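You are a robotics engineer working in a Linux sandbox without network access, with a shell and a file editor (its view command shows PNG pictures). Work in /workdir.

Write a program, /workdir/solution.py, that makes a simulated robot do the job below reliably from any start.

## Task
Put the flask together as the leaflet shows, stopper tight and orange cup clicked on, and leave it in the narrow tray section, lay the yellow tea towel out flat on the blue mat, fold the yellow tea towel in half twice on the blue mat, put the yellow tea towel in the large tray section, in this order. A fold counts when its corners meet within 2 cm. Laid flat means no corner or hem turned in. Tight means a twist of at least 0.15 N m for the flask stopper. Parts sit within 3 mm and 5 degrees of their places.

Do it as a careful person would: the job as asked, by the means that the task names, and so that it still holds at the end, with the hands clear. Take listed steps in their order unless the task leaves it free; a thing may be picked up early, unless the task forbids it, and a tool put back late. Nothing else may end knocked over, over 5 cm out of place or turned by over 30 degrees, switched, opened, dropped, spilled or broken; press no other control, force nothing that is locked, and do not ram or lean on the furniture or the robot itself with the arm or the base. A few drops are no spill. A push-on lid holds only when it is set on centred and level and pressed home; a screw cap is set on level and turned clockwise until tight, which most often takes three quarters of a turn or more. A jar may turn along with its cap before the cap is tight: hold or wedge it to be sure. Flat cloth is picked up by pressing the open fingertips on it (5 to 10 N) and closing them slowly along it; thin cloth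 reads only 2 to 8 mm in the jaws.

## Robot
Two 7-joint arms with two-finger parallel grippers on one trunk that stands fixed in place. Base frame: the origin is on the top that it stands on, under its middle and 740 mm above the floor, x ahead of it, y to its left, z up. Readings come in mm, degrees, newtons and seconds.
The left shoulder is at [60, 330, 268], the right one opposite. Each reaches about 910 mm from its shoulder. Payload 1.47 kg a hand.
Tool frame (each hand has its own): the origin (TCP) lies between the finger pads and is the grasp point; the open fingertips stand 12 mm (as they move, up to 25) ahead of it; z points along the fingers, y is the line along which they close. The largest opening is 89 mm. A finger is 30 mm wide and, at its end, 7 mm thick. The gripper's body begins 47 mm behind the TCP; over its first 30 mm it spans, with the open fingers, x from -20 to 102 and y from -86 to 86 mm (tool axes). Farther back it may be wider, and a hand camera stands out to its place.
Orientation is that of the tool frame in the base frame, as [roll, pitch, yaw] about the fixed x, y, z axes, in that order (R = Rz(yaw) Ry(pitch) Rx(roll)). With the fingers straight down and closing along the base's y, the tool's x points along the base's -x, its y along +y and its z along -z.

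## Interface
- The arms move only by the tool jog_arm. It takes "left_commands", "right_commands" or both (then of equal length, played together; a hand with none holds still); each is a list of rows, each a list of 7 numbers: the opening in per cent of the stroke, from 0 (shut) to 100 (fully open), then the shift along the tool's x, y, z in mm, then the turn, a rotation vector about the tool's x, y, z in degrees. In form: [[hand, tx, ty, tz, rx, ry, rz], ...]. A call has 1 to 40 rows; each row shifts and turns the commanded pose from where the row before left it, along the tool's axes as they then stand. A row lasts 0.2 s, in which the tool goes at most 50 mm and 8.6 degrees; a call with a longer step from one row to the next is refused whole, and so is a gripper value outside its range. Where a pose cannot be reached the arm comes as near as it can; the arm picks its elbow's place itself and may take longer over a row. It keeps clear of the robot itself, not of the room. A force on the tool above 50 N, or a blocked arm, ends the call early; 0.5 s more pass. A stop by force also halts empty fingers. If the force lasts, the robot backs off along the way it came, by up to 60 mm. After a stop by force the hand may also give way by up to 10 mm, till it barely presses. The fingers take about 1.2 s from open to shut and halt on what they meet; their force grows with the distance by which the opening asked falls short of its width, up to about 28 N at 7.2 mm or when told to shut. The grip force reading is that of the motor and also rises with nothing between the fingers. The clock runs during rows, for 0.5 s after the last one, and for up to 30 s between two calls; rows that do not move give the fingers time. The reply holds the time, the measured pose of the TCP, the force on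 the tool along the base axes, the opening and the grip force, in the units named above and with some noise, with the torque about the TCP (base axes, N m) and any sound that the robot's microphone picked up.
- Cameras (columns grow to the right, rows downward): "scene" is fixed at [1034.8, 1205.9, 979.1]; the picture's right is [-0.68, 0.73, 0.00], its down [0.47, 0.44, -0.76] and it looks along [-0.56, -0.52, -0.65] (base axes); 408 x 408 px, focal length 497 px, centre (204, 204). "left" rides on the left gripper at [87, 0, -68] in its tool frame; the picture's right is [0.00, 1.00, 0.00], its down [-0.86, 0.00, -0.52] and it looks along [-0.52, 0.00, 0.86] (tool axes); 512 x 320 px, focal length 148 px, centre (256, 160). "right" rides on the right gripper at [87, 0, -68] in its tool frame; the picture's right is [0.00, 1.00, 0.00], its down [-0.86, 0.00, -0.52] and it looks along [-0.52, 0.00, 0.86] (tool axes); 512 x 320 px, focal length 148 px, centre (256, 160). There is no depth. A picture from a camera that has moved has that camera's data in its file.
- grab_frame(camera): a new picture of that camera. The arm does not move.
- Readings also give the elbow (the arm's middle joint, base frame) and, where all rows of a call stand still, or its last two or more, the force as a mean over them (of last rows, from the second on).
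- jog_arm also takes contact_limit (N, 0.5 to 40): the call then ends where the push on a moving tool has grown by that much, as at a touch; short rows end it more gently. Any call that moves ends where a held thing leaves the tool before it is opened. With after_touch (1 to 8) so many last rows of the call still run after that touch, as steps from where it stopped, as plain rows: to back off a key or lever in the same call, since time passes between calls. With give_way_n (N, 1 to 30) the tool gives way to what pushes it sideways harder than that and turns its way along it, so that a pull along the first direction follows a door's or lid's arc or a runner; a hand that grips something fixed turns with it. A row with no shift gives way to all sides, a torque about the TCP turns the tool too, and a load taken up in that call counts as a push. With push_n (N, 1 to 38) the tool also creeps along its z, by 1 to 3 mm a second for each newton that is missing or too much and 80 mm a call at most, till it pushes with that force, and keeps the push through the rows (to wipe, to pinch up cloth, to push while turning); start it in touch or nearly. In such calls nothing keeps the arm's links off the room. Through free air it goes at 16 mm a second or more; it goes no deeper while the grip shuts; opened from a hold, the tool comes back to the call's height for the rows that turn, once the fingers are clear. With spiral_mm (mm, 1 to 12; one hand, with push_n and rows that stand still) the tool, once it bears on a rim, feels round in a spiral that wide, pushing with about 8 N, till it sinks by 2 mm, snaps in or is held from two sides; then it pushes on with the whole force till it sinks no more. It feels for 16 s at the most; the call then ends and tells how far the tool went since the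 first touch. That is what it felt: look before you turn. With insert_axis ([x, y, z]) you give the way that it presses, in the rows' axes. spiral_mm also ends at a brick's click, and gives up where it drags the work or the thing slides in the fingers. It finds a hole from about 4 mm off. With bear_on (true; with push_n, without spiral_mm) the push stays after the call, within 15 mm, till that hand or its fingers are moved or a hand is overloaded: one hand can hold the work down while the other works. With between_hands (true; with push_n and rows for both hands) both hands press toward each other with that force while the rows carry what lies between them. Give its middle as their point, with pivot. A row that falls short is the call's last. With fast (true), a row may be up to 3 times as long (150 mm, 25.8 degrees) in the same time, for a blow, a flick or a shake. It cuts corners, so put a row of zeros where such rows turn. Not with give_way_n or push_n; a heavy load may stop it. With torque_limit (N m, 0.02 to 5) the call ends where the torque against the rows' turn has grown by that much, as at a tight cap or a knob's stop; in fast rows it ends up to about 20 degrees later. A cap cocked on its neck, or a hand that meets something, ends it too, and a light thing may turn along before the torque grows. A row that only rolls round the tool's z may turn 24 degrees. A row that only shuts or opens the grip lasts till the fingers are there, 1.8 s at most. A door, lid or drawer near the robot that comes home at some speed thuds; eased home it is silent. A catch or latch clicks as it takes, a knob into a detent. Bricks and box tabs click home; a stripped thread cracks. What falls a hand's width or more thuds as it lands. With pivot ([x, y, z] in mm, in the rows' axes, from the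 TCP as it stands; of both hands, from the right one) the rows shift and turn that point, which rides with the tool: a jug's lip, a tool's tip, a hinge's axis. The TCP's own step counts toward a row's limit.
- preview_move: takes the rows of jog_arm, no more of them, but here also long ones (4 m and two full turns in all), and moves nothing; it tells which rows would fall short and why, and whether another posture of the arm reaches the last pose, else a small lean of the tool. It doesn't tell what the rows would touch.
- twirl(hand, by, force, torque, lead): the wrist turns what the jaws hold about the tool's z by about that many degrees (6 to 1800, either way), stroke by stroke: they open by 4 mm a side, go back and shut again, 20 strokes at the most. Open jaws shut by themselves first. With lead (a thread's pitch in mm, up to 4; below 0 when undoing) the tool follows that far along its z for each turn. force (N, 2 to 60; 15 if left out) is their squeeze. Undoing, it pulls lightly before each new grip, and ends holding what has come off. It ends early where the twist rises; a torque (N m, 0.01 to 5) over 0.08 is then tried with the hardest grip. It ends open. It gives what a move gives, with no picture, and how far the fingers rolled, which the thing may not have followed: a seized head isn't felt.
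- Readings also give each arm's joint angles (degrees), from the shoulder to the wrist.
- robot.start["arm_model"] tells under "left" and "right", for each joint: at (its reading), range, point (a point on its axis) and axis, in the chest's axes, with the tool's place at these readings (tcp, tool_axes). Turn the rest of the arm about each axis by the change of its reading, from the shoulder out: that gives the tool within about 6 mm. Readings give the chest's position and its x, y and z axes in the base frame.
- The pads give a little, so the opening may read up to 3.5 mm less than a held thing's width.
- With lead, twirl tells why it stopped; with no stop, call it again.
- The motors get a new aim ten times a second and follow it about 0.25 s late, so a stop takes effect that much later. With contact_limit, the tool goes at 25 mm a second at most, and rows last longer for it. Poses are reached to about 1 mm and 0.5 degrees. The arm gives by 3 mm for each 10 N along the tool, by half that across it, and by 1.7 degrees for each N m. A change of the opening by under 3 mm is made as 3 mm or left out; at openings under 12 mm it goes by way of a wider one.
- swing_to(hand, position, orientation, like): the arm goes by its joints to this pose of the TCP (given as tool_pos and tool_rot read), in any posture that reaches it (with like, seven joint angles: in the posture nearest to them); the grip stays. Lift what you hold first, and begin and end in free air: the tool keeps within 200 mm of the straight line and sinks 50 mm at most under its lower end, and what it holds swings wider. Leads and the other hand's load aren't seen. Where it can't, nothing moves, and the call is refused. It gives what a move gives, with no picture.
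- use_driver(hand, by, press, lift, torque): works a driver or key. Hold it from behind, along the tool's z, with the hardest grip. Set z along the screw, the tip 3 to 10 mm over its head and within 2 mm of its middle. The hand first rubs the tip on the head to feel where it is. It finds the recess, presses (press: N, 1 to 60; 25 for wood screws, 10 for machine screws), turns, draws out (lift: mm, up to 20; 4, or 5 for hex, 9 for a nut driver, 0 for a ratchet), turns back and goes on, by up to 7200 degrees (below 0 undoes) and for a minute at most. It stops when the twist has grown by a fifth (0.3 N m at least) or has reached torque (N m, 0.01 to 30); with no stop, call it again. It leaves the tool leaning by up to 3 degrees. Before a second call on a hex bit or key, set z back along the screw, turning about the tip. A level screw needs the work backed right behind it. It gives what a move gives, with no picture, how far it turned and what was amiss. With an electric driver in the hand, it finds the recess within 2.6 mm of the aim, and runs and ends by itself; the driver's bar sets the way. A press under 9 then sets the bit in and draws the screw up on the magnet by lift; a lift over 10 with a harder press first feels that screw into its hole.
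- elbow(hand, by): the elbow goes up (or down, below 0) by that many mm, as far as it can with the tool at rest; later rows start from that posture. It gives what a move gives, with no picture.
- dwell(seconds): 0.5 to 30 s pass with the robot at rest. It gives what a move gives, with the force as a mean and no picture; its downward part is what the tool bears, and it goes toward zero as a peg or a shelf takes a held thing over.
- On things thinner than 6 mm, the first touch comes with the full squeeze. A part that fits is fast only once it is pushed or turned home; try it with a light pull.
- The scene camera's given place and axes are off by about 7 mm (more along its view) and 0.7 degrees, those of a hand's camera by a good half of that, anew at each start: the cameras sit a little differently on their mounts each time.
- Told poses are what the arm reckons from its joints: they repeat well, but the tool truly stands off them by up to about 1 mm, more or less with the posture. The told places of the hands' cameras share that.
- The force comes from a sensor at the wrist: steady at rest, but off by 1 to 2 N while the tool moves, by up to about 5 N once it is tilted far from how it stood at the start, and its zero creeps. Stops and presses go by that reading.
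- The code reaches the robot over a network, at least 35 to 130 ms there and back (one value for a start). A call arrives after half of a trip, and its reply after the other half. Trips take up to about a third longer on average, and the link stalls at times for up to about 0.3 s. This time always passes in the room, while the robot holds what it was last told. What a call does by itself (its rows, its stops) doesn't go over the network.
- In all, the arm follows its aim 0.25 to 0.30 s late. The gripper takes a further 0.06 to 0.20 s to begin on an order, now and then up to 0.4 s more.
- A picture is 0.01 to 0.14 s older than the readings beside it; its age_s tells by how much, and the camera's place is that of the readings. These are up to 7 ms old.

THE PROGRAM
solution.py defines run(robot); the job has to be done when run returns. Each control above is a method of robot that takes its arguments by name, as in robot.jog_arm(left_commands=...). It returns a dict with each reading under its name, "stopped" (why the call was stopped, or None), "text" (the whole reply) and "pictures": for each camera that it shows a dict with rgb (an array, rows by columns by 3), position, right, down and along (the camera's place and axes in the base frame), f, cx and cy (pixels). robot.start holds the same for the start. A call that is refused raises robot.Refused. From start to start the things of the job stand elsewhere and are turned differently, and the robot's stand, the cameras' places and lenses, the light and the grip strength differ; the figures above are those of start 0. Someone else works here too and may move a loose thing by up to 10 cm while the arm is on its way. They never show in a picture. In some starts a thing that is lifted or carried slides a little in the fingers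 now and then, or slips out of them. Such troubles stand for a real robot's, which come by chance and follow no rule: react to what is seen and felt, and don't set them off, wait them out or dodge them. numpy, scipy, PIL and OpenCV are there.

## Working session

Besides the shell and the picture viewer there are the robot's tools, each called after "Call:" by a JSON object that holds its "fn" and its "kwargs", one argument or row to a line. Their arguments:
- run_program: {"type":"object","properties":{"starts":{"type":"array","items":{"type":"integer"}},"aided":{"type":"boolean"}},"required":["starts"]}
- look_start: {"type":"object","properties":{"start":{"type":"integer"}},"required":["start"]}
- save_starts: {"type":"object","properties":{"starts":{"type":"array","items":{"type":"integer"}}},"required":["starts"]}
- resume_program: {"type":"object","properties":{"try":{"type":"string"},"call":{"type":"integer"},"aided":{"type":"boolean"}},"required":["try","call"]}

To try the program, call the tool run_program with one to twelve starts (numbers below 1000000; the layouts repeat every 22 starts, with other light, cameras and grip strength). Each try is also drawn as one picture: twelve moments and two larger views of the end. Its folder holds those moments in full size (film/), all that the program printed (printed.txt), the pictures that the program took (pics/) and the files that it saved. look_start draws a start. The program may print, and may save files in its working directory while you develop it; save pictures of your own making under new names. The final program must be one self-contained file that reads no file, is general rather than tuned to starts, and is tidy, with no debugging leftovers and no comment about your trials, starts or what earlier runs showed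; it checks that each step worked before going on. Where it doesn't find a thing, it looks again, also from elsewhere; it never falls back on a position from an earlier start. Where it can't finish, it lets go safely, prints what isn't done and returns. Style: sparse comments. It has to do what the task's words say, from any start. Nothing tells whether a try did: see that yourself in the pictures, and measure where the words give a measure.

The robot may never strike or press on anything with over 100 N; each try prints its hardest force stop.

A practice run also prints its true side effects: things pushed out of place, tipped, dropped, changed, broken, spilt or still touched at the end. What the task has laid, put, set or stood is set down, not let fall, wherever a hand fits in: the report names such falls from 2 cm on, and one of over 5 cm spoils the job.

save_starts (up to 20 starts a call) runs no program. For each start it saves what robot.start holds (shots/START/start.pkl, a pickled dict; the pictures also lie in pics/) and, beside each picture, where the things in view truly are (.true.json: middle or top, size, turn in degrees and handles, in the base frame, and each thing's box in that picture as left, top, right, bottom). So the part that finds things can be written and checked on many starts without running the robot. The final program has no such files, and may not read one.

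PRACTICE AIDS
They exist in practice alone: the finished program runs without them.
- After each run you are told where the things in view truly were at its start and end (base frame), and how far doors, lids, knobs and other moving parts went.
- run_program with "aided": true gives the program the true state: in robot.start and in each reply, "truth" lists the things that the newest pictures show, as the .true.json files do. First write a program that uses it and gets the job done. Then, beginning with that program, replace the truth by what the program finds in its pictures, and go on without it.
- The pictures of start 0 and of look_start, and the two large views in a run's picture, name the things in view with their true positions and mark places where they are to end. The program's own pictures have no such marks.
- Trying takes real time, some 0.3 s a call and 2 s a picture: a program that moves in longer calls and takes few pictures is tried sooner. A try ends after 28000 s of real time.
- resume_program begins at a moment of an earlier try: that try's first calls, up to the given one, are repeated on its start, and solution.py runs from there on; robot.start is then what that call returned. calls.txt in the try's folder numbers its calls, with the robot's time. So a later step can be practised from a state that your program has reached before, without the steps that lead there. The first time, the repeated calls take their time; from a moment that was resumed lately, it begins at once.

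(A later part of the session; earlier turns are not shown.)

View /workdir/viz/a.png

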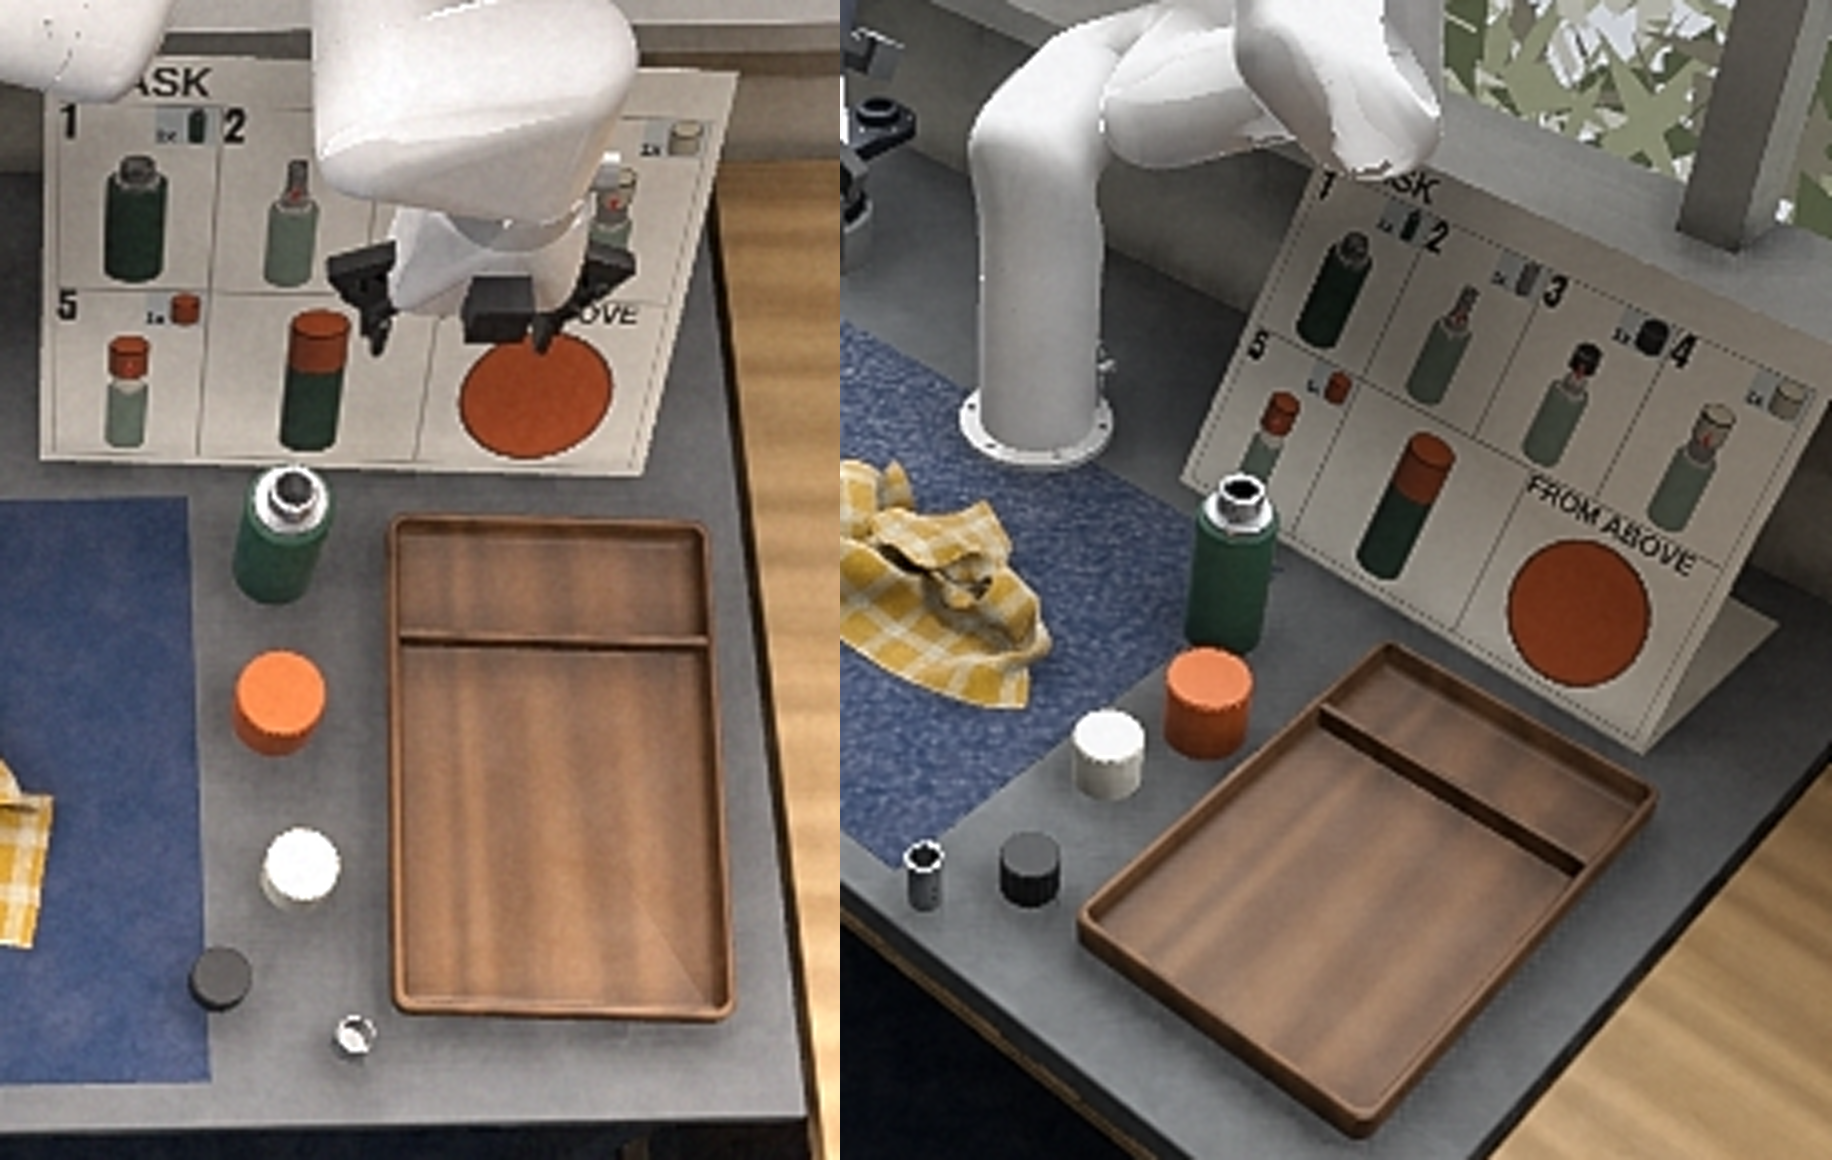

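```bash
mkdir -p /workdir/src; cd /workdir; cat > src/base0.py <<'E'
import time
import numpy as np
import cv2
from scipy.spatial.transform import Rotation as Rot

def unit(v):
    v = np.asarray(v, float)
    return v / np.linalg.norm(v)

def frame(z, x):
    z = unit(z)
    x = np.asarray(x, float)
    x = unit(x - z * (x @ z))
    return np.column_stack([x, np.cross(z, x), z])

def down(yaw=0.0):
    a = np.radians(yaw)
    return frame([0, 0, -1], [-np.cos(a), -np.sin(a), 0])

class Bot:
    def __init__(self, robot):
        self.robot = robot
        self.r = robot.start
        self.grip = {h: 100.0 if self.r[h + '_grip_width'] > 80 else 0.0 for h in ('left', 'right')}
    def pos(self, h): return np.array(self.r[h + '_tool_pos'], float)
    def rot(self, h): return Rot.from_euler('xyz', self.r[h + '_tool_rot'], degrees=True).as_matrix()
    def rows(self, h, way, step=45, turn=8):
        p, R = self.pos(h), self.rot(h)
        out = []
        for q, Q in way:
            q = np.asarray(q, float)
            Q = R if Q is None else Q
            w = Rot.from_matrix(R.T @ Q).as_rotvec(degrees=True)
            n = int(max(1, np.ceil(np.linalg.norm(q - p) / step), np.ceil(np.linalg.norm(w) / turn)))
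            for i in range(n):
                out.append([self.grip[h], *(R.T @ (q - p) / n), *(w / n)])
                R = R @ Rot.from_rotvec(w / n, degrees=True).as_matrix()
            p = q
        return [[float(v) for v in r] for r in out]
    def jog(self, **kw):
        t0 = time.time()
        self.r = self.robot.jog_arm(**kw)
        return self.r
    def go(self, h, p, R=None, step=45, turn=8, **kw):
        rows = self.rows(h, [(p, R)], step, turn)
        for i in range(0, len(rows), 40):
            self.jog(**{h + '_commands': rows[i:i + 40]}, **kw)
        return self.r
E
cat src/base0.py > solution.py; cat >> solution.py <<'E'

def run(robot):
    import os, sys
    print(os.getcwd(), sys.version, [a for a in dir(robot) if not a.startswith('_')])
    b = Bot(robot)
    t=time.time()
    r=b.go('left',[200,700,330],down())
    print(time.time()-t, r['text'], r.keys(), r['pictures'].keys())
    print(r.get('truth'))
    t=time.time()
    r=b.go('left',[330,640,200],down())
    r=robot.grab_frame(camera='left')
    print(time.time()-t, r['text'], r['pictures'].keys())
    print(robot.preview_move(left_commands=[[100,0,0,0,0,0,170]])['text'])
    r=b.go('left',[300,640,250],down(180))
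    print(r['text'])
    r=robot.grab_frame(camera='left')
    r=robot.grab_frame(camera='scene')
    r=b.go('left',[120,640,230],down(180))
    r=robot.grab_frame(camera='left')
    r=b.go('left',[320,400,150],down(180))
    r=robot.grab_frame(camera='left')
    print(r['text'])
E
```

```text
(no output)
```

Call:
{"fn": "run_program", "kwargs": {
  "starts": [1],
  "aided": true
}}

```text
start 1: the program ran to its end; ended at 9 s after 11 calls; force stops 0; side effects: none; picture: runs/004_start1/film.png
truly, at the start (base frame, mm): narrow tray section top [153.0, 777.0, 6.0], turned 89.0 degrees; flask body middle [123.0, 606.0, 68.0], turned -93.0 degrees; tea strainer middle [488.0, 498.0, 21.0], turned 26.0 degrees; white cup middle [411.0, 600.0, 20.0], turned 16.0 degrees; flask stopper middle [303.0, 589.0, 16.0], turned 112.0 degrees; orange cup middle [205.0, 606.0, 26.0], turned 107.0 degrees; yellow tea towel middle [307.0, 326.0, 22.0], its own corners [[324.0, 290.0, 2.0], [247.0, 247.0, 6.0], [317.0, 298.0, 38.0], [418.0, 430.0, 2.0]], 24% lying open; blue mat top [267.0, 277.0, 1.0], turned 90.0 degrees; large tray section top [322.0, 773.0, 6.0], turned 89.0 degrees; flask leaflet middle [-40.0, 652.0, 133.0], turned 89.0 degrees; picnic tray middle [280.0, 774.0, 14.0], turned 89.0 degrees; green shorts middle [281.0, -122.0, 30.0], its own corners (two of the hem, then the upper outer ends) [[232.0, -80.0, 1.0], [252.0, -188.0, 1.0], [270.0, -208.0, 35.0], [178.0, -118.0, 2.0]], the middle of its top edge [308.0, -204.0, 49.0], 23% lying open
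truly, at the end (base frame, mm): narrow tray section top [153.0, 777.0, 6.0], turned 89.0 degrees; flask body middle [123.0, 606.0, 68.0], turned -93.0 degrees; tea strainer middle [488.0, 498.0, 21.0], turned 26.0 degrees; white cup middle [411.0, 600.0, 20.0], turned 16.0 degrees; flask stopper middle [303.0, 589.0, 16.0], turned 112.0 degrees; orange cup middle [205.0, 606.0, 26.0], turned 107.0 degrees; yellow tea towel middle [307.0, 326.0, 22.0], its own corners [[324.0, 290.0, 2.0], [247.0, 247.0, 6.0], [317.0, 298.0, 38.0], [418.0, 430.0, 2.0]], 24% lying open; blue mat top [267.0, 277.0, 1.0], turned 90.0 degrees; large tray section top [322.0, 773.0, 6.0], turned 89.0 degrees; picnic tray middle [280.0, 774.0, 14.0], turned 89.0 degrees; green shorts middle [281.0, -122.0, 30.0], its own corners (two of the hem, then the upper outer ends) [[232.0, -80.0, 1.0], [252.0, -188.0, 1.0], [270.0, -208.0, 35.0], [178.0, -118.0, 2.0]], the middle of its top edge [308.0, -204.0, 49.0], 23% lying open; flask leaflet middle [-40.0, 652.0, 133.0], turned 89.0 degrees
.0, 'tilt': 0, 'foot_top_z': [0.0, 42.0]}, {'name': 'white cup', 'centre': [411.0, 600.0, 20.0], 'size': [47.0, 46.0, 40.0], 'yaw': 16.0, 'tilt': 0, 'foot_top_z': [0.0, 40.0]}, {'name': 'flask stopper', 'centre': [303.0, 589.0, 16.0], 'size': [39.0, 38.0, 31.0], 'yaw': 112.0, 'tilt': 0, 'foot_top_z': [0.0, 31.0]}, {'name': 'orange cup', 'centre': [205.0, 606.0, 26.0], 'size': [58.0, 57.0, 52.0], 'yaw': 107.0, 'tilt': 0, 'foot_top_z': [0.0, 52.0]}, {'name': 'yellow tea towel', 'centre': [307.0, 326.0, 22.0], 'corners': [[418.0, 430.0, 2.0], [229.0, 396.0, 15.0], [223.0, 249.0, 20.0], [390.0, 275.0, 19.0]], 'top_z': 62.0, 'own_corners': [[324.0, 290.0, 2.0], [247.0, 247.0, 6.0], [317.0, 298.0, 38.0], [418.0, 430.0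, 2.0]], 'lies_open': 0.24}, {'name': 'blue mat', 'top': [267.0, 277.0, 1.0], 'size': [510.0, 400.0], 'yaw': 90.0}, {'name': 'large tray section', 'top': [322.0, 773.0, 6.0], 'size': [208.0, 248.0], 'yaw': 89.0}, {'name': 'picnic tray', 'centre': [280.0, 774.0, 14.0], 'size': [220.0, 345.0, 28.0], 'yaw': 89.0, 'tilt': 0, 'foot_top_z': [0.0, 28.0]}, {'name': 'flask leaflet', 'centre': [-40.0, 652.0, 133.0], 'size': [420.0, 193.0, 265.0], 'yaw': 89.0, 'tilt': 0, 'foot_top_z': [0.0, 265.0]}, {'name': 'green shorts', 'centre': [281.0, -122.0, 30.0], 'corners': [[412.0, -83.0, 12.0], [156.0, 33.0, 4.0], [125.0, -18.0, 20.0], [290.0, -298.0, 21.0]], 'top_z': 101.0, 'own_corners': [[232.0, -80.0, 1.0], [252.0, -188.0, 1.0], [270.0, -208.0, 35.0], [178.0, -118.0, 2.0]], 'lies_open': 0.23, 'neck': [308.0, -204.0, 49.0]}]
1.9149823188781738 taken dict_keys(['left'])
every row is in reach
t: 7.1
left_tool_pos: [310.9, 640.8, 229.5]
left_tool_rot: [-179.8, -0.3, -71.9]
left_force: [-0.2, -0.1, 0.0]
left_moment: [0.01, -0.03, 0.0]
left_grip_width: 88.7
left_grasp_force: 0.1
left_joint angles: [-175.3, -108.5, 43.3, 121.8, 82.0, 139.2, 175.6]
left_elbow: [351.9, 342.0, 211.1]
left hand out of reach, approached as far as the arm can: row 15 (row 15: joint 1, 7 at its end (1 is at the shoulder); short by 3.0 mm and 8.0 degrees)
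right_tool_pos: [386.6, 62.0, 308.1]
right_tool_rot: [-180.0, 0.0, -180.0]
right_force: [0.0, 0.0, 0.2]
right_moment: [0.0, 0.0, 0.0]
right_grip_width: 88.7
right_grasp_force: 0.1
right_joint angles: [43.8, 6.1, 6.8, 96.5, -0.8, 77.4, -129.3]
right_elbow: [116.0, -268.1, 554.1]
left joints allow a turn about the tool's z of: [360.0, 0.0]
chest position: [0.0, -0.1, 268.2]
chest axes: [[1.0, 0.0, 0.0], [0.0, 1.0, 0.0], [0.0, 0.0, 1.0]]
taken
```

```bash
cd /workdir; ls -R runs | tail -50
```

```text
runs/002_start1:
pics

runs/002_start1/pics:
000_left.json
000_left.png
000_right.json
000_right.png
000_scene.json
000_scene.png

runs/004_start1:
calls.txt
film
film.png
pics
printed.txt
solution.py

runs/004_start1/film:
00_0s.png
01_0s.png
02_7s.png
03_7s.png
04_7s.png
05_7s.png
06_7s.png
07_7s.png
08_7s.png
09_7s.png
10_9s.png
11_9s.png

runs/004_start1/pics:
000_left.json
000_left.png
000_right.json
000_right.png
000_scene.json
000_scene.png
003_left.json
003_left.png
007_left.json
007_left.png
008_scene.json
008_scene.png
010_left.json
010_left.png
012_left.json
012_left.png
```

```bash
cd /workdir; cut -c1-600 runs/004_start1/printed.txt | head -40; cut -c1-300 runs/004_start1/calls.txt
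```

```text
/workdir/runs/004_start1 3.13.15 (main, Aug  5 2026, 12:25:43) [GCC 15.3.0] ['Refused', 'start']
1.0188267230987549 t: 1.4
left_tool_pos: [199.8, 699.3, 329.8]
left_tool_rot: [179.9, -0.1, -180.0]
left_force: [0.1, -0.2, -0.1]
left_moment: [0.02, 0.02, 0.0]
left_grip_width: 88.7
left_grasp_force: 0.0
left_joint angles: [-77.9, -16.5, 7.4, 117.0, 2.0, 79.3, 108.9]
left_elbow: [60.0, 296.0, 564.1]
right_tool_pos: [386.6, 61.9, 308.1]
right_tool_rot: [-180.0, 0.0, -180.0]
right_force: [0.1, -0.3, -0.1]
right_moment: [0.04, 0.01, 0.0]
right_grip_width: 88.7
right_grasp_force: 0.0
right_joint angles: [43.8, 6.1, 6.8, 96.5, -0.8, 77.4, -129.3]
right_elbow: [115.9, -268.0, 554.1]
left joints allow a turn about the tool's z of: [290.0, -70.0]
chest position: [0.0, -0.1, 268.2]
chest axes: [[1.0, 0.0, 0.0], [0.0, 1.0, 0.0], [0.0, 0.0, 1.0]] dict_keys(['stopped', 'text', 't', 'left_tool_pos', 'left_tool_rot', 'left_force', 'left_moment', 'left_grip_width', 'left_grasp_force', 'left_joint angles', 'left_elbow', 'right_tool_pos', 'right_tool_rot', 'right_force', 'right_moment', 'right_grip_width', 'right_grasp_force', 'right_joint angles', 'right_elbow', "left joints allow a turn about the tool's z of", 'chest position', 'chest axes', 'truth', 'pictures']) dict_keys([])
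[{'name': 'narrow tray section', 'top': [153.0, 777.0, 6.0], 'size': [208.0, 78.0], 'yaw': 89.0}, {'name': 'flask body', 'centre': [123.0, 606.0, 68.0], 'size': [58.0, 58.0, 136.0], 'yaw': -93.0, 'tilt': 0, 'foot_top_z': [0.0, 136.0]}, {'name': 'tea strainer', 'centre': [488.0, 498.0, 21.0], 'size': [22.0, 22.0, 42.0], 'yaw': 26.0, 'tilt': 0, 'foot_top_z': [0.0, 42.0]}, {'name': 'white cup', 'centre': [411.0, 600.0, 20.0], 'size': [47.0, 46.0, 40.0], 'yaw': 16.0, 'tilt': 0, 'foot_top_z': [0.0, 40.0]}, {'name': 'flask stopper', 'centre': [303.0, 589.0, 16.0], 'size': [39.0, 38.0, 31.0], 'yaw': 
1.9149823188781738 taken dict_keys(['left'])
every row is in reach
t: 7.1
left_tool_pos: [310.9, 640.8, 229.5]
left_tool_rot: [-179.8, -0.3, -71.9]
left_force: [-0.2, -0.1, 0.0]
left_moment: [0.01, -0.03, 0.0]
left_grip_width: 88.7
left_grasp_force: 0.1
left_joint angles: [-175.3, -108.5, 43.3, 121.8, 82.0, 139.2, 175.6]
left_elbow: [351.9, 342.0, 211.1]
left hand out of reach, approached as far as the arm can: row 15 (row 15: joint 1, 7 at its end (1 is at the shoulder); short by 3.0 mm and 8.0 degrees)
right_tool_pos: [386.6, 62.0, 308.1]
right_tool_rot: [-180.0, 0.0, -180.0]
right_force: [0.0, 0.0, 0.2]
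right_moment: [0.0, 0.0, 0.0]
right_grip_width: 88.7
right_grasp_force: 0.1
1 1.4 s jog_arm
2 3.0 s jog_arm
3 3.2 s grab_frame
4 3.3 s preview_move
5 7.1 s jog_arm
6 7.2 s grab_frame
7 7.4 s grab_frame
8 8.2 s jog_arm
9 8.4 s grab_frame
10 9.2 s jog_arm
11 9.3 s grab_frame
```

View /workdir/runs/004_start1/film.png

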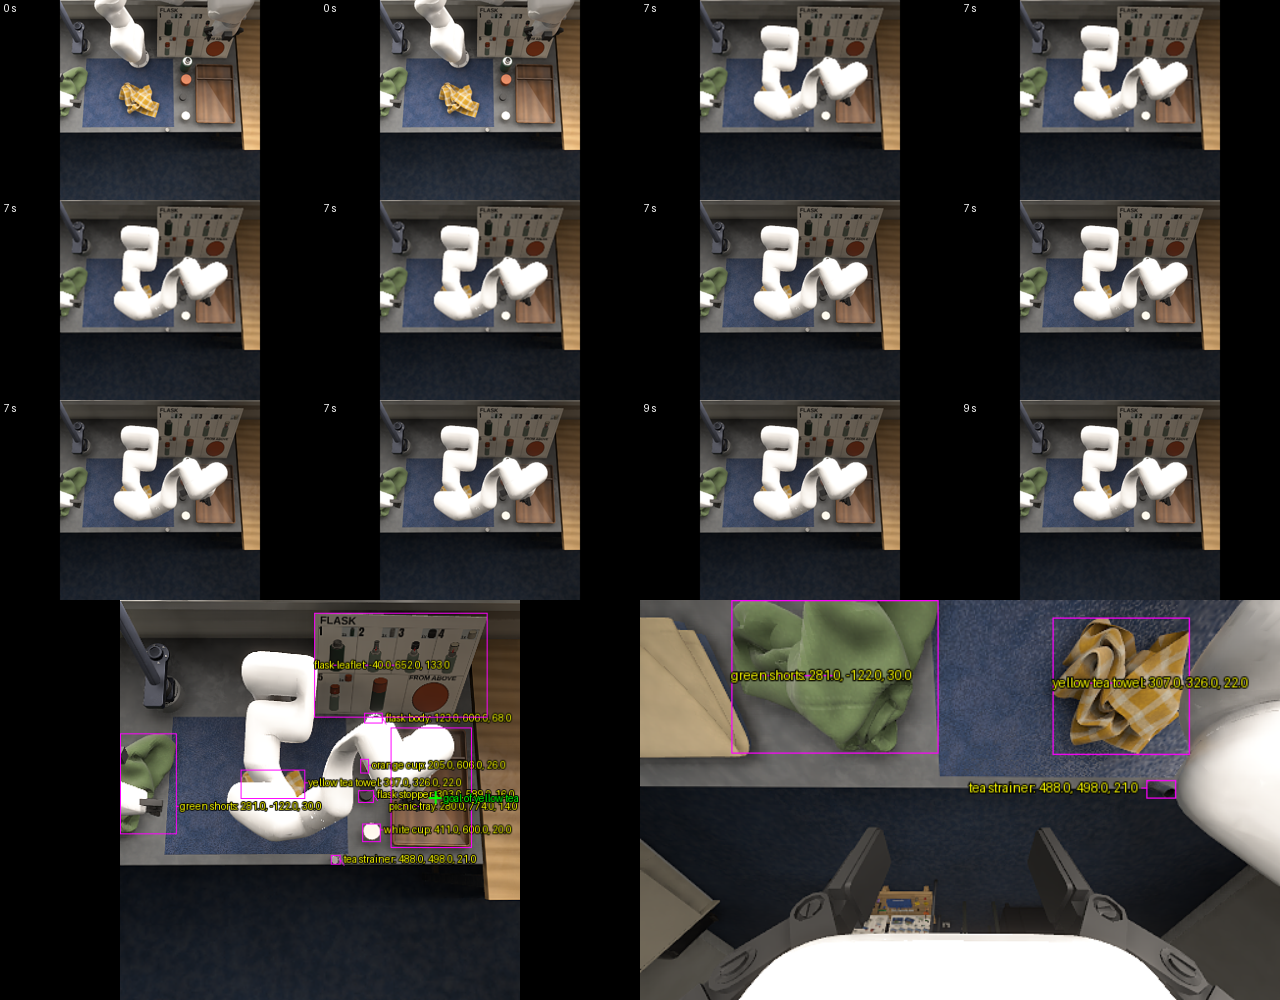

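View /workdir/runs/004_start1/pics/003_left.png

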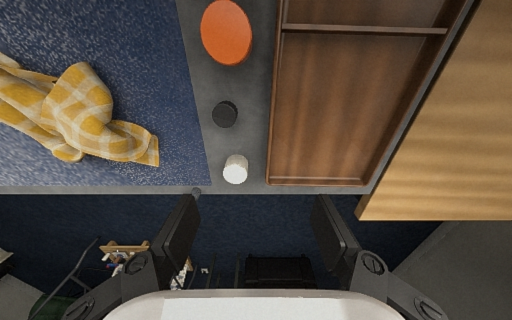

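```bash
cd /workdir; cat > src/a_head.py <<'E'
"""Assemble a flask, then spread, fold and stow a tea towel, with two arms."""
import cv2
import numpy as np
from scipy import ndimage, optimize
from scipy.spatial.transform import Rotation

LEFT, RIGHT = 'left', 'right'
UP = np.array([0.0, 0.0, 1.0])


class Trouble(Exception):
    pass


# ---------------------------------------------------------------- geometry

def unit(v):
    v = np.asarray(v, float)
    return v / (np.linalg.norm(v) + 1e-12)


def dist(a, b):
    return float(np.linalg.norm(np.asarray(a, float) - np.asarray(b, float)))


def at(xy, z):
    return np.array([xy[0], xy[1], z], float)


def heading(v):
    return float(np.degrees(np.arctan2(v[1], v[0])))


def direction(angle):
    return np.array([np.cos(np.radians(angle)), np.sin(np.radians(angle))])


def wrap(angle, period=360.0):
    return (angle + period / 2) % period - period / 2


def turn(rotvec):
    return Rotation.from_rotvec(rotvec, degrees=True).as_matrix()


def rotvec(matrix):
    return Rotation.from_matrix(matrix).as_rotvec(degrees=True)


def frame(z, x):
    z = unit(z)
    x = unit(np.asarray(x, float) - z * np.dot(x, z))
    return np.column_stack([x, np.cross(z, x), z])


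def down(yaw, lean=0.0, toward=0.0):
    """Fingers down, camera on the side `yaw`, tips leaning by `lean` to the side `toward`."""
    return turn(at(direction(toward - 90), 0) * lean) @ frame(-UP, at(direction(yaw), 0))

E
cat > src/b_motion.py <<'E'

# ---------------------------------------------------------------- arms

class Chain:
    """Kinematics of one arm in the base frame."""

    def __init__(self, model, chest):
        self.zero = np.array(model['at'], float)
        self.range = np.array(model['range'], float)
        self.points = np.array(model['point'], float) + chest
        self.axes = np.array([unit(a) for a in model['axis']])
        self.tcp = np.array(model['tcp'], float) + chest
        self.tool = Rotation.from_matrix(np.array(model['tool_axes'], float).T).as_matrix()
        self.base = self.points[0, :2]
        self.sense = np.sign(self.axes[0, 2])

    def forward(self, q):
        rot, shift = np.eye(3), np.zeros(3)
        points, axes = [], []
        steps = Rotation.from_rotvec(self.axes * (q - self.zero)[:, None], degrees=True).as_matrix()
        for point, axis, step in zip(self.points, self.axes, steps):
            points.append(rot @ point + shift)
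            axes.append(rot @ axis)
            shift = shift + rot @ (point - step @ point)
            rot = rot @ step
        return rot @ self.tcp + shift, rot @ self.tool, np.array(points), np.array(axes)

    def inverse(self, pos, rot):
        """Joint angles for a pose with the elbow up, or None when out of reach."""
        wrist = pos - 200 * rot[:, 2]
        q = np.array([self.sense * heading(wrist[:2] - self.base), 0, 0, 110, 0, 70, 0], float)
        free = [0, 1, 3, 4, 5, 6]
        for count in range(60):
            p, r, points, axes = self.forward(q)
            if count == 0:
                x = r.T @ rot[:, 0]
                q[6] = heading(x) * np.sign(axes[6] @ r[:, 2])
                continue
            error = np.r_[pos - p, 200 * np.radians(rotvec(rot @ r.T))]
            if np.linalg.norm(error) < 0.5:
                q[6] = wrap(q[6])
                inside = (q > self.range[:, 0] + 3) & (q < self.range[:, 1] - 3)
                return q if inside.all() else None
            jac = np.vstack([np.cross(axes, p - points).T, 200 * axes.T])[:, free]
            step = np.degrees(np.linalg.solve(jac.T @ jac + 100 * np.eye(6), jac.T @ error))
            q[free] += step * min(1.0, 20 / np.abs(step).max())
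        return None

    def roll_between(self, q0, q1):
        rots = [self.forward(q0 + (q1 - q0) * s)[1] for s in np.linspace(0, 1, 9)]
        return sum(rotvec(a.T @ b)[2] for a, b in zip(rots, rots[1:]))


class Arms:
    """Moves the hands to poses given in the base frame."""

    def __init__(self, robot):
        self.robot = robot
        self.state = robot.start
        chest = np.array(robot.start['chest position'], float)
        self.chain = {h: Chain(robot.start['arm_model'][h], chest) for h in (LEFT, RIGHT)} \
            if 'arm_model' in robot.start else load_chains()
        self.grip = {h: self.percent(self.width(h)) if self.width(h) > 9 else 0.0 for h in (LEFT, RIGHT)}

    def pos(self, hand):
        return np.array(self.state[hand + '_tool_pos'], float)

    def rot(self, hand):
        return Rotation.from_euler('xyz', self.state[hand + '_tool_rot'], degrees=True).as_matrix()

    def joints(self, hand):
        return np.array(self.state[hand + '_joint angles'], float)

    def width(self, hand):
        return float(self.state[hand + '_grip_width'])

    def force(self, hand):
        return np.array(self.state[hand + '_force'], float)

    def outward(self, hand, xy):
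        return heading(np.asarray(xy)[:2] - self.chain[hand].base)

    @staticmethod
    def percent(width):
        return float(np.clip(width / 0.89, 0, 100))

    def call(self, name, **args):
        self.state = getattr(self.robot, name)(**args)
        trace(self, name, args)
        return self.state

    def jog(self, rows, **options):
        rows = {h + '_commands': [[float(v) for v in row] for row in r] for h, r in rows.items()}
        return self.call('jog_arm', **rows, **options)

    def still(self, hand, count=1):
        return [[self.grip[hand], 0, 0, 0, 0, 0, 0]] * count

    def set_grip(self, widths):
        for hand, width in widths.items():
            self.grip[hand] = self.percent(width)
        return self.jog({h: self.still(h) for h in widths})

    def leg(self, hand, start, goal, joints, around):
        """A function from 0..1 to poses, the number of rows it needs, and the joints at its end."""
        (p0, r0), (p1, r1) = start, goal
        chain = self.chain[hand]
        swing = np.cross(UP, r0.T @ r1[:, 2])
        swing = unit(swing) * np.degrees(np.arctan2(np.linalg.norm(swing), r0[:, 2] @ r1[:, 2]))
        roll = rotvec((r0 @ turn(swing)).T @ r1)[2]
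        if around or abs(roll) > 20:
            end = chain.inverse(p1, r1)
            if end is not None:
                roll += 360 * round((chain.roll_between(joints, end) - roll) / 360)
                joints = end
        a, b = p0[:2] - chain.base, p1[:2] - chain.base

        def pose(s):
            p = p0 + (p1 - p0) * s
            if around:
                radius = np.linalg.norm(a) * (1 - s) + np.linalg.norm(b) * s
                p[:2] = chain.base + radius * direction(heading(a) * (1 - s) + heading(b) * s)
            return p, r0 @ turn(swing * s) @ turn(UP * roll * s)

        marks = [pose(s)[0] for s in np.linspace(0, 1, 9)]
        length = 8 * max(dist(u, v) for u, v in zip(marks, marks[1:]))
        return pose, length, np.hypot(np.linalg.norm(swing), roll), joints

    def move(self, ways, step=45.0, around=False, hold=0, **options):
        """Lead each hand through its list of (position, orientation); the hands keep in step."""
        poses = {h: [(self.pos(h), self.rot(h))] for h in ways}
        joints = {h: self.joints(h) for h in ways}
        for goals in zip(*ways.values()):
            legs, count = {}, 1
            for hand, (p, r) in zip(ways, goals):
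                start = poses[hand][-1]
                goal = np.asarray(p, float), start[1] if r is None else r
                legs[hand], length, angle, joints[hand] = self.leg(hand, start, goal, joints[hand], around)
                count = max(count, int(np.ceil(length / step)), int(np.ceil(angle / 8.2)))
            for hand in ways:
                poses[hand] += [legs[hand](i / count) for i in range(1, count + 1)]
        rows = {h: [[self.grip[h], *(r0.T @ (p1 - p0)), *rotvec(r0.T @ r1)]
                    for (p0, r0), (p1, r1) in zip(way, way[1:])] + self.still(h, hold)
                for h, way in poses.items()}
        for first in range(0, len(rows[next(iter(rows))]), 40):
            self.jog({h: r[first:first + 40] for h, r in rows.items()}, **options)
            if self.state['stopped']:
                break
        return all(dist(self.pos(h), poses[h][-1][0]) < 6 for h in ways) and not self.state['stopped']

    def go(self, hand, pos, rot=None, **options):
        return self.move({hand: [(pos, rot)]}, **options)

    def shift(self, hand, offset, **options):
        return self.go(hand, self.pos(hand) + offset, **options)

    def look(self, camera):
        reply = self.robot.grab_frame(camera=camera)
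        self.truth = {t['name']: t for t in reply.get('truth', [])}
        return View(reply['pictures'][camera])

E
cat > src/c_view.py <<'E'

# ---------------------------------------------------------------- pictures

class View:
    """A picture with its pinhole camera."""

    def __init__(self, picture):
        self.rgb = np.ascontiguousarray(picture['rgb'])
        self.origin = np.array(picture['position'], float)
        self.axes = np.array([picture['right'], picture['down'], picture['along']], float)
        self.f = float(picture['f'])
        self.centre = np.array([picture['cx'], picture['cy']], float) - 0.5

    def project(self, points):
        local = (np.asarray(points, float) - self.origin) @ self.axes.T
        return self.centre + self.f * local[..., :2] / np.maximum(local[..., 2:], 1e-3)

    def ray(self, pixels):
        flat = (np.asarray(pixels, float) - self.centre) / self.f
        return np.concatenate([flat, np.ones_like(flat[..., :1])], -1) @ self.axes

    def on_plane(self, pixels, z):
        ray = self.ray(pixels)
        return self.origin + ray * (z - self.origin[2]) / ray[..., 2:]

E
cat > src/z_dev.py <<'E'

# ---- dev only
import time, pickle
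T0 = time.time()
def load_chains():
    s = pickle.load(open('/workdir/shots/1/start.pkl', 'rb'))
    return {h: Chain(s['arm_model'][h], np.array(s['chest position'])) for h in (LEFT, RIGHT)}
NCALL = [0]
def trace(arms, name, args):
    s = arms.state
    hands = [h for h in (LEFT, RIGHT) if h + '_commands' in args or args.get('hand') == h] or [LEFT, RIGHT]
    known = ('t:', 'left_', 'right_', 'chest', 'left joints allow', 'right joints allow')
    extra = [l for l in s['text'].split('\n') if not l.startswith(known)]
    opts = {k: v for k, v in args.items() if not k.endswith('_commands') and k != 'hand'}
    line = '  [%.1f|%.0f] %s %s' % (s['t'], time.time() - T0, name, opts or '')
    for h in hands:
        line += ' %s p%s r%s F%s M%s w%.1f g%.0f q%s' % (h[0].upper(), s[h + '_tool_pos'], s[h + '_tool_rot'], s[h + '_force'], s[h + '_moment'], s[h + '_grip_width'], s[h + '_grasp_force'], [round(v) for v in s[h + '_joint angles']])
    print(line.replace(', ', ','), s['stopped'] or '', extra or '', flush=True)
E
cat > mk.sh <<'E'
#!/bin/bash
# usage: mk.sh files...   (dev build)
cd /workdir/src; cat a_head.py b_motion.py c_view.py z_dev.py "$@" > ../solution.py
E
chmod +x mk.sh
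cat > src/x1.py <<'E'

def pinch(arms, hand, xy, yaw, opening=40, push=7, rows=8):
    arms.grip[hand] = arms.percent(opening)
    arms.go(hand, at(xy, 110), down(yaw), around=True)
    arms.go(hand, at(xy, 45))
    arms.go(hand, at(xy, 10), step=5, contact_limit=4)
    arms.jog({hand: arms.still(hand, 4)}, push_n=push)
    g = arms.grip[hand]
    arms.grip[hand] = 0
    arms.jog({hand: [[g * (1 - (i + 1) / rows), 0, 0, 0, 0, 0, 0] for i in range(rows)] + arms.still(hand, 3)}, push_n=push)

def run(robot):
    arms = Arms(robot)
    arms.move({LEFT: [(at((250, 600), 330), down(-120))], RIGHT: [(at((330, -20), 300), down(-130))]}, around=True)
    arms.go(LEFT, at((330, 350), 200), down(0), around=True)
    arms.look(LEFT); arms.look('scene')
    T = arms.truth['yellow tea towel']; print(T)
    c = np.array(T['own_corners']); m = np.array(T['centre'])
    k = np.argmax(np.linalg.norm((c - m)[:, :2], axis=1))
    d = unit((m - c[k])[:2])
    xy = c[k][:2] + 25 * d
    yaw = heading(d) + 90
    if abs(wrap(yaw - arms.outward(LEFT, xy))) > 90: yaw += 180
    pinch(arms, LEFT, xy, yaw)
    arms.look(LEFT)
    arms.shift(LEFT, UP * 60, step=20)
    arms.look(LEFT)
    arms.go(LEFT, at((330, 330), 480), down(0), step=30)
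    arms.call('dwell', seconds=1.5)
    arms.look('scene'); print(arms.truth['yellow tea towel'])
    arms.go(RIGHT, at((330, 60), 300), frame([0, 1, -0.0], [0, 0, 1]))
    arms.look(RIGHT); print(arms.truth['yellow tea towel'])
    arms.look(LEFT)
E
./mk.sh x1.py
cat > t_k.py <<'E'
exec(open('solution.py').read())
ch=load_chains()
import time
for h,xy,yaw in [(LEFT,(250,600),-120),(LEFT,(250,600),60),(LEFT,(330,350),0),(LEFT,(200,330),0),(LEFT,(170,330),0),(LEFT,(150,330),0),(RIGHT,(330,-20),50),(RIGHT,(330,320),50),(RIGHT,(330,340),50)]:
    t=time.time();q=ch[h].inverse(at(xy,15),down(yaw));print(h,xy,yaw,None if q is None else q.round(0),time.time()-t)
print(ch[RIGHT].inverse(at((330,60),300),frame([0,1,0],[0,0,1])))
E
python3 t_k.py
```

```text
left (250, 600) -120 None 0.0020592212677001953
left (250, 600) 60 [-55.   3.   0. 158.   0.  20.   5.] 0.0010058879852294922
left (330, 350) 0 [ -4.  -7.   0. 169.   0.  17.  -4.] 0.0009772777557373047
left (200, 330) 0 None 0.0013265609741210938
left (170, 330) 0 None 0.008262157440185547
left (150, 330) 0 None 0.007892131805419922
right (330, -20) 50 [ 49.  14.   0. 141.  -0.  25.  -1.] 0.0007662773132324219
right (330, 320) 50 [67. 64.  0. 52. -0. 63. 17.] 0.0009527206420898438
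right (330, 340) 50 [68. 75.  0. 33. -0. 72. 18.] 0.0011897087097167969
[  32.55769353  -13.83871362    0.          152.2582835   115.52679342
   69.08964508 -143.21812909]
```

```bash
cd /workdir; sed -i 's/down(-120))\], RIGHT: \[(at((330, -20), 300), down(-130))/down(60))], RIGHT: [(at((330, -20), 300), down(50))/' src/x1.py; ./mk.sh x1.py
```

```text
(no output)
```

Call:
{"fn": "run_program", "kwargs": {
  "starts": [1],
  "aided": true
}}

```text
start 1: the program ran to its end; ended at 33 s after 18 calls; force stops 0; side effects: picnic towel is still touched; picture: runs/005_start1/film.png
truly, at the start (base frame, mm): narrow tray section top [153.0, 777.0, 6.0], turned 89.0 degrees; flask body middle [123.0, 606.0, 68.0], turned -93.0 degrees; tea strainer middle [488.0, 498.0, 21.0], turned 26.0 degrees; white cup middle [411.0, 600.0, 20.0], turned 16.0 degrees; flask stopper middle [303.0, 589.0, 16.0], turned 112.0 degrees; orange cup middle [205.0, 606.0, 26.0], turned 107.0 degrees; yellow tea towel middle [307.0, 326.0, 22.0], its own corners [[324.0, 290.0, 2.0], [247.0, 247.0, 6.0], [317.0, 298.0, 38.0], [418.0, 430.0, 2.0]], 24% lying open; blue mat top [267.0, 277.0, 1.0], turned 90.0 degrees; large tray section top [322.0, 773.0, 6.0], turned 89.0 degrees; flask leaflet middle [-40.0, 652.0, 133.0], turned 89.0 degrees; picnic tray middle [280.0, 774.0, 14.0], turned 89.0 degrees; green shorts middle [281.0, -122.0, 30.0], its own corners (two of the hem, then the upper outer ends) [[232.0, -80.0, 1.0], [252.0, -188.0, 1.0], [270.0, -208.0, 35.0], [178.0, -118.0, 2.0]], the middle of its top edge [308.0, -204.0, 49.0], 23% lying open
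truly, at the end (base frame, mm): narrow tray section top [153.0, 777.0, 6.0], turned 89.0 degrees; flask body middle [123.0, 606.0, 68.0], turned -93.0 degrees; tea strainer middle [488.0, 498.0, 21.0], turned 26.0 degrees; white cup middle [411.0, 600.0, 20.0], turned 16.0 degrees; flask stopper middle [303.0, 589.0, 16.0], turned 112.0 degrees; orange cup middle [205.0, 606.0, 26.0], turned 107.0 degrees; yellow tea towel middle [314.0, 332.0, 249.0], its own corners [[386.0, 283.0, 62.0], [264.0, 302.0, 20.0], [319.0, 370.0, 334.0], [324.0, 338.0, 447.0]], 10% lying open; blue mat top [267.0, 277.0, 1.0], turned 90.0 degrees; large tray section top [322.0, 773.0, 6.0], turned 89.0 degrees; green shorts middle [281.0, -122.0, 30.0], its own corners (two of the hem, then the upper outer ends) [[232.0, -80.0, 1.0], [252.0, -188.0, 1.0], [270.0, -208.0, 35.0], [178.0, -118.0, 2.0]], the middle of its top edge [308.0, -204.0, 49.0], 23% lying open
5.0], [223.0, 249.0, 20.0], [390.0, 275.0, 19.0]], 'top_z': 62.0, 'own_corners': [[324.0, 290.0, 2.0], [247.0, 247.0, 6.0], [317.0, 298.0, 38.0], [418.0, 430.0, 2.0]], 'lies_open': 0.24}
  [8.1|10] jog_arm  L p[400.3,413.5,109.6] r[179.8,0.1,-47.2] F[-0.8,-0.1,0.2] M[0.02,-0.11,-0.01] w40.1 g0 q[-22,-12,9,151,3,41,-63]  
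  [9.2|12] jog_arm  L p[400.3,412.5,45.3] r[179.9,0.2,-47.1] F[0.0,0.1,0.2] M[-0.02,-0.01,0.01] w40.5 g0 q[-22,-1,9,153,0,27,-61]  
  [11.1|18] jog_arm {'contact_limit': 4} L p[399.8,412.9,27.4] r[179.8,0.1,-47.2] F[-0.1,-1.0,2.1] M[-0.02,0.02,0.02] w38.8 g0 q[-22,3,9,154,-1,24,-60] stopped in row 6 (left hand): the force on the tool changed by as much as was asked; the commanded pose now lies on the row's line, as far along as the tool got ["stopped in row 6 (left hand): the force on the tool changed by as much as was asked; the commanded pose now lies on the row's line, as far along as the tool got"]
  [12.6|23] jog_arm {'push_n': 7} L p[400.1,412.9,27.0] r[179.7,0.2,-47.1] F[-1.3,-1.0,7.5] M[-0.08,0.16,0.01] w39.4 g1 q[-22,3,9,153,-1,24,-60]  
  [21.6|54] jog_arm {'push_n': 7} L p[399.5,412.8,27.9] r[179.8,0.2,-46.9] F[-2.0,-1.2,7.9] M[-0.03,0.15,0.01] w4.1 g4 q[-22,3,8,154,-1,24,-60]  
  [23.2|62] jog_arm  L p[399.1,412.7,85.1] r[179.9,0.0,-46.9] F[0.0,-0.1,-0.3] M[0.01,0.0,0.0] w3.1 g3 q[-22,-8,8,152,2,36,-62]  
  [26.8|77] jog_arm  L p[329.7,330.4,480.2] r[180.0,0.0,0.0] F[0.3,0.2,-0.3] M[-0.02,0.03,-0.01] w3.1 g3 q[-28,-33,15,103,9,109,-12]  
  [28.9|83] dwell {'seconds': 1.5} L p[329.8,330.4,479.9] r[180.0,0.1,0.0] F[0.0,0.1,-0.4] M[-0.01,0.0,0.0] w3.1 g3 q[-28,-33,15,103,9,110,-12] R p[330.0,-19.6,300.2] r[179.8,-0.1,49.9] F[0.0,0.0,0.0] M[-0.01,-0.02,0.0] w88.7 g0 q[38,-13,10,119,2,74,-3]  
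{'name': 'yellow tea towel', 'centre': [314.0, 337.0, 249.0], 'corners': [[386.0, 298.0, 91.0], [322.0, 390.0, 77.0], [264.0, 342.0, 448.0], [304.0, 252.0, 247.0]], 'top_z': 466.0, 'own_corners': [[383.0, 291.0, 61.0], [270.0, 310.0, 19.0], [322.0, 368.0, 333.0], [324.0, 338.0, 447.0]], 'lies_open': 0.1}
  [32.3|93] jog_arm  R p[330.6,59.8,300.2] r[23.7,-89.9,-113.7] F[0.2,-1.0,3.0] M[-0.51,-0.07,0.08] w88.7 g0 q[72,-17,-38,151,113,60,-147]  
{'name': 'yellow tea towel', 'centre': [314.0, 332.0, 249.0], 'corners': [[390.0, 292.0, 92.0], [322.0, 380.0, 75.0], [264.0, 342.0, 448.0], [288.0, 255.0, 207.0]], 'top_z': 466.0, 'own_corners': [[387.0, 283.0, 62.0], [263.0, 300.0, 21.0], [318.0, 370.0, 334.0], [324.0, 338.0, 447.0]], 'lies_open': 0.1}
```

```bash
cd /workdir; cat > last.sh <<'E'
#!/bin/bash
ls -d /workdir/runs/*/ | sort -V | tail -${1:-1}
E
chmod +x last.sh; cat > mont.py <<'E'
import sys,cv2,glob,numpy as np,os
def montage(files,out,w=512,cols=3):
    ims=[]
    for f in files:
        im=cv2.imread(f) if isinstance(f,str) else f
        s=w/max(im.shape[1],im.shape[0]*1.25); im=cv2.resize(im,None,fx=s,fy=s,interpolation=cv2.INTER_AREA if s<1 else cv2.INTER_CUBIC)
        if isinstance(f,str): cv2.putText(im,os.path.basename(f)[:-4],(3,14),0,0.5,(0,0,255),1)
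        ims.append(im)
    rows=[]
    for i in range(0,len(ims),cols):
        r=ims[i:i+cols]; H=max(a.shape[0] for a in r)
        row=np.zeros((H,w*cols,3),np.uint8)
        for j,a in enumerate(r): row[:a.shape[0],j*w:j*w+a.shape[1]]=a
        rows.append(row)
    cv2.imwrite(out,np.vstack(rows))
if __name__=='__main__':
    w=int(sys.argv[1]); cols=int(sys.argv[2]); montage(sys.argv[3:],'/workdir/viz/m.png',w,cols)
E
d=$(./last.sh); cat $d/printed.txt; python3 mont.py 512 3 $(ls $d/pics/*.png | tail -n +4)
```

```text
  [3.8|3] jog_arm  L p[249.6,599.5,330.2] r[-179.7,0.1,60.1] F[-0.2,0.1,-0.2] M[-0.03,-0.03,0.01] w88.7 g0 q[-55,-29,0,127,0,82,5] R p[330.3,-19.9,300.8] r[179.8,-0.2,49.8] F[0.2,-0.1,-0.7] M[0.01,0.03,-0.01] w88.7 g0 q[38,-14,10,119,2,74,-3]  
  [6.0|6] jog_arm  L p[329.7,349.5,200.7] r[-180.0,-0.4,0.0] F[-0.1,0.2,0.1] M[-0.04,-0.02,0.0] w88.7 g0 q[-25,-42,18,156,14,66,-17]  
{'name': 'yellow tea towel', 'centre': [307.0, 326.0, 22.0], 'corners': [[418.0, 430.0, 2.0], [229.0, 396.0, 15.0], [223.0, 249.0, 20.0], [390.0, 275.0, 19.0]], 'top_z': 62.0, 'own_corners': [[324.0, 290.0, 2.0], [247.0, 247.0, 6.0], [317.0, 298.0, 38.0], [418.0, 430.0, 2.0]], 'lies_open': 0.24}
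  [8.1|10] jog_arm  L p[400.3,413.5,109.6] r[179.8,0.1,-47.2] F[-0.8,-0.1,0.2] M[0.02,-0.11,-0.01] w40.1 g0 q[-22,-12,9,151,3,41,-63]  
  [9.2|12] jog_arm  L p[400.3,412.5,45.3] r[179.9,0.2,-47.1] F[0.0,0.1,0.2] M[-0.02,-0.01,0.01] w40.5 g0 q[-22,-1,9,153,0,27,-61]  
  [11.1|18] jog_arm {'contact_limit': 4} L p[399.8,412.9,27.4] r[179.8,0.1,-47.2] F[-0.1,-1.0,2.1] M[-0.02,0.02,0.02] w38.8 g0 q[-22,3,9,154,-1,24,-60] stopped in row 6 (left hand): the force on the tool changed by as much as was asked; the commanded pose now lies on the row's line, as far along as the tool got ["stopped in row 6 (left hand): the force on the tool changed by as much as was asked; the commanded pose now lies on the row's line, as far along as the tool got"]
  [12.6|23] jog_arm {'push_n': 7} L p[400.1,412.9,27.0] r[179.7,0.2,-47.1] F[-1.3,-1.0,7.5] M[-0.08,0.16,0.01] w39.4 g1 q[-22,3,9,153,-1,24,-60]  
  [21.6|54] jog_arm {'push_n': 7} L p[399.5,412.8,27.9] r[179.8,0.2,-46.9] F[-2.0,-1.2,7.9] M[-0.03,0.15,0.01] w4.1 g4 q[-22,3,8,154,-1,24,-60]  
  [23.2|62] jog_arm  L p[399.1,412.7,85.1] r[179.9,0.0,-46.9] F[0.0,-0.1,-0.3] M[0.01,0.0,0.0] w3.1 g3 q[-22,-8,8,152,2,36,-62]  
  [26.8|77] jog_arm  L p[329.7,330.4,480.2] r[180.0,0.0,0.0] F[0.3,0.2,-0.3] M[-0.02,0.03,-0.01] w3.1 g3 q[-28,-33,15,103,9,109,-12]  
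  [28.9|83] dwell {'seconds': 1.5} L p[329.8,330.4,479.9] r[180.0,0.1,0.0] F[0.0,0.1,-0.4] M[-0.01,0.0,0.0] w3.1 g3 q[-28,-33,15,103,9,110,-12] R p[330.0,-19.6,300.2] r[179.8,-0.1,49.9] F[0.0,0.0,0.0] M[-0.01,-0.02,0.0] w88.7 g0 q[38,-13,10,119,2,74,-3]  
{'name': 'yellow tea towel', 'centre': [314.0, 337.0, 249.0], 'corners': [[386.0, 298.0, 91.0], [322.0, 390.0, 77.0], [264.0, 342.0, 448.0], [304.0, 252.0, 247.0]], 'top_z': 466.0, 'own_corners': [[383.0, 291.0, 61.0], [270.0, 310.0, 19.0], [322.0, 368.0, 333.0], [324.0, 338.0, 447.0]], 'lies_open': 0.1}
  [32.3|93] jog_arm  R p[330.6,59.8,300.2] r[23.7,-89.9,-113.7] F[0.2,-1.0,3.0] M[-0.51,-0.07,0.08] w88.7 g0 q[72,-17,-38,151,113,60,-147]  
{'name': 'yellow tea towel', 'centre': [314.0, 332.0, 249.0], 'corners': [[390.0, 292.0, 92.0], [322.0, 380.0, 75.0], [264.0, 342.0, 448.0], [288.0, 255.0, 207.0]], 'top_z': 466.0, 'own_corners': [[387.0, 283.0, 62.0], [263.0, 300.0, 21.0], [318.0, 370.0, 334.0], [324.0, 338.0, 447.0]], 'lies_open': 0.1}
```

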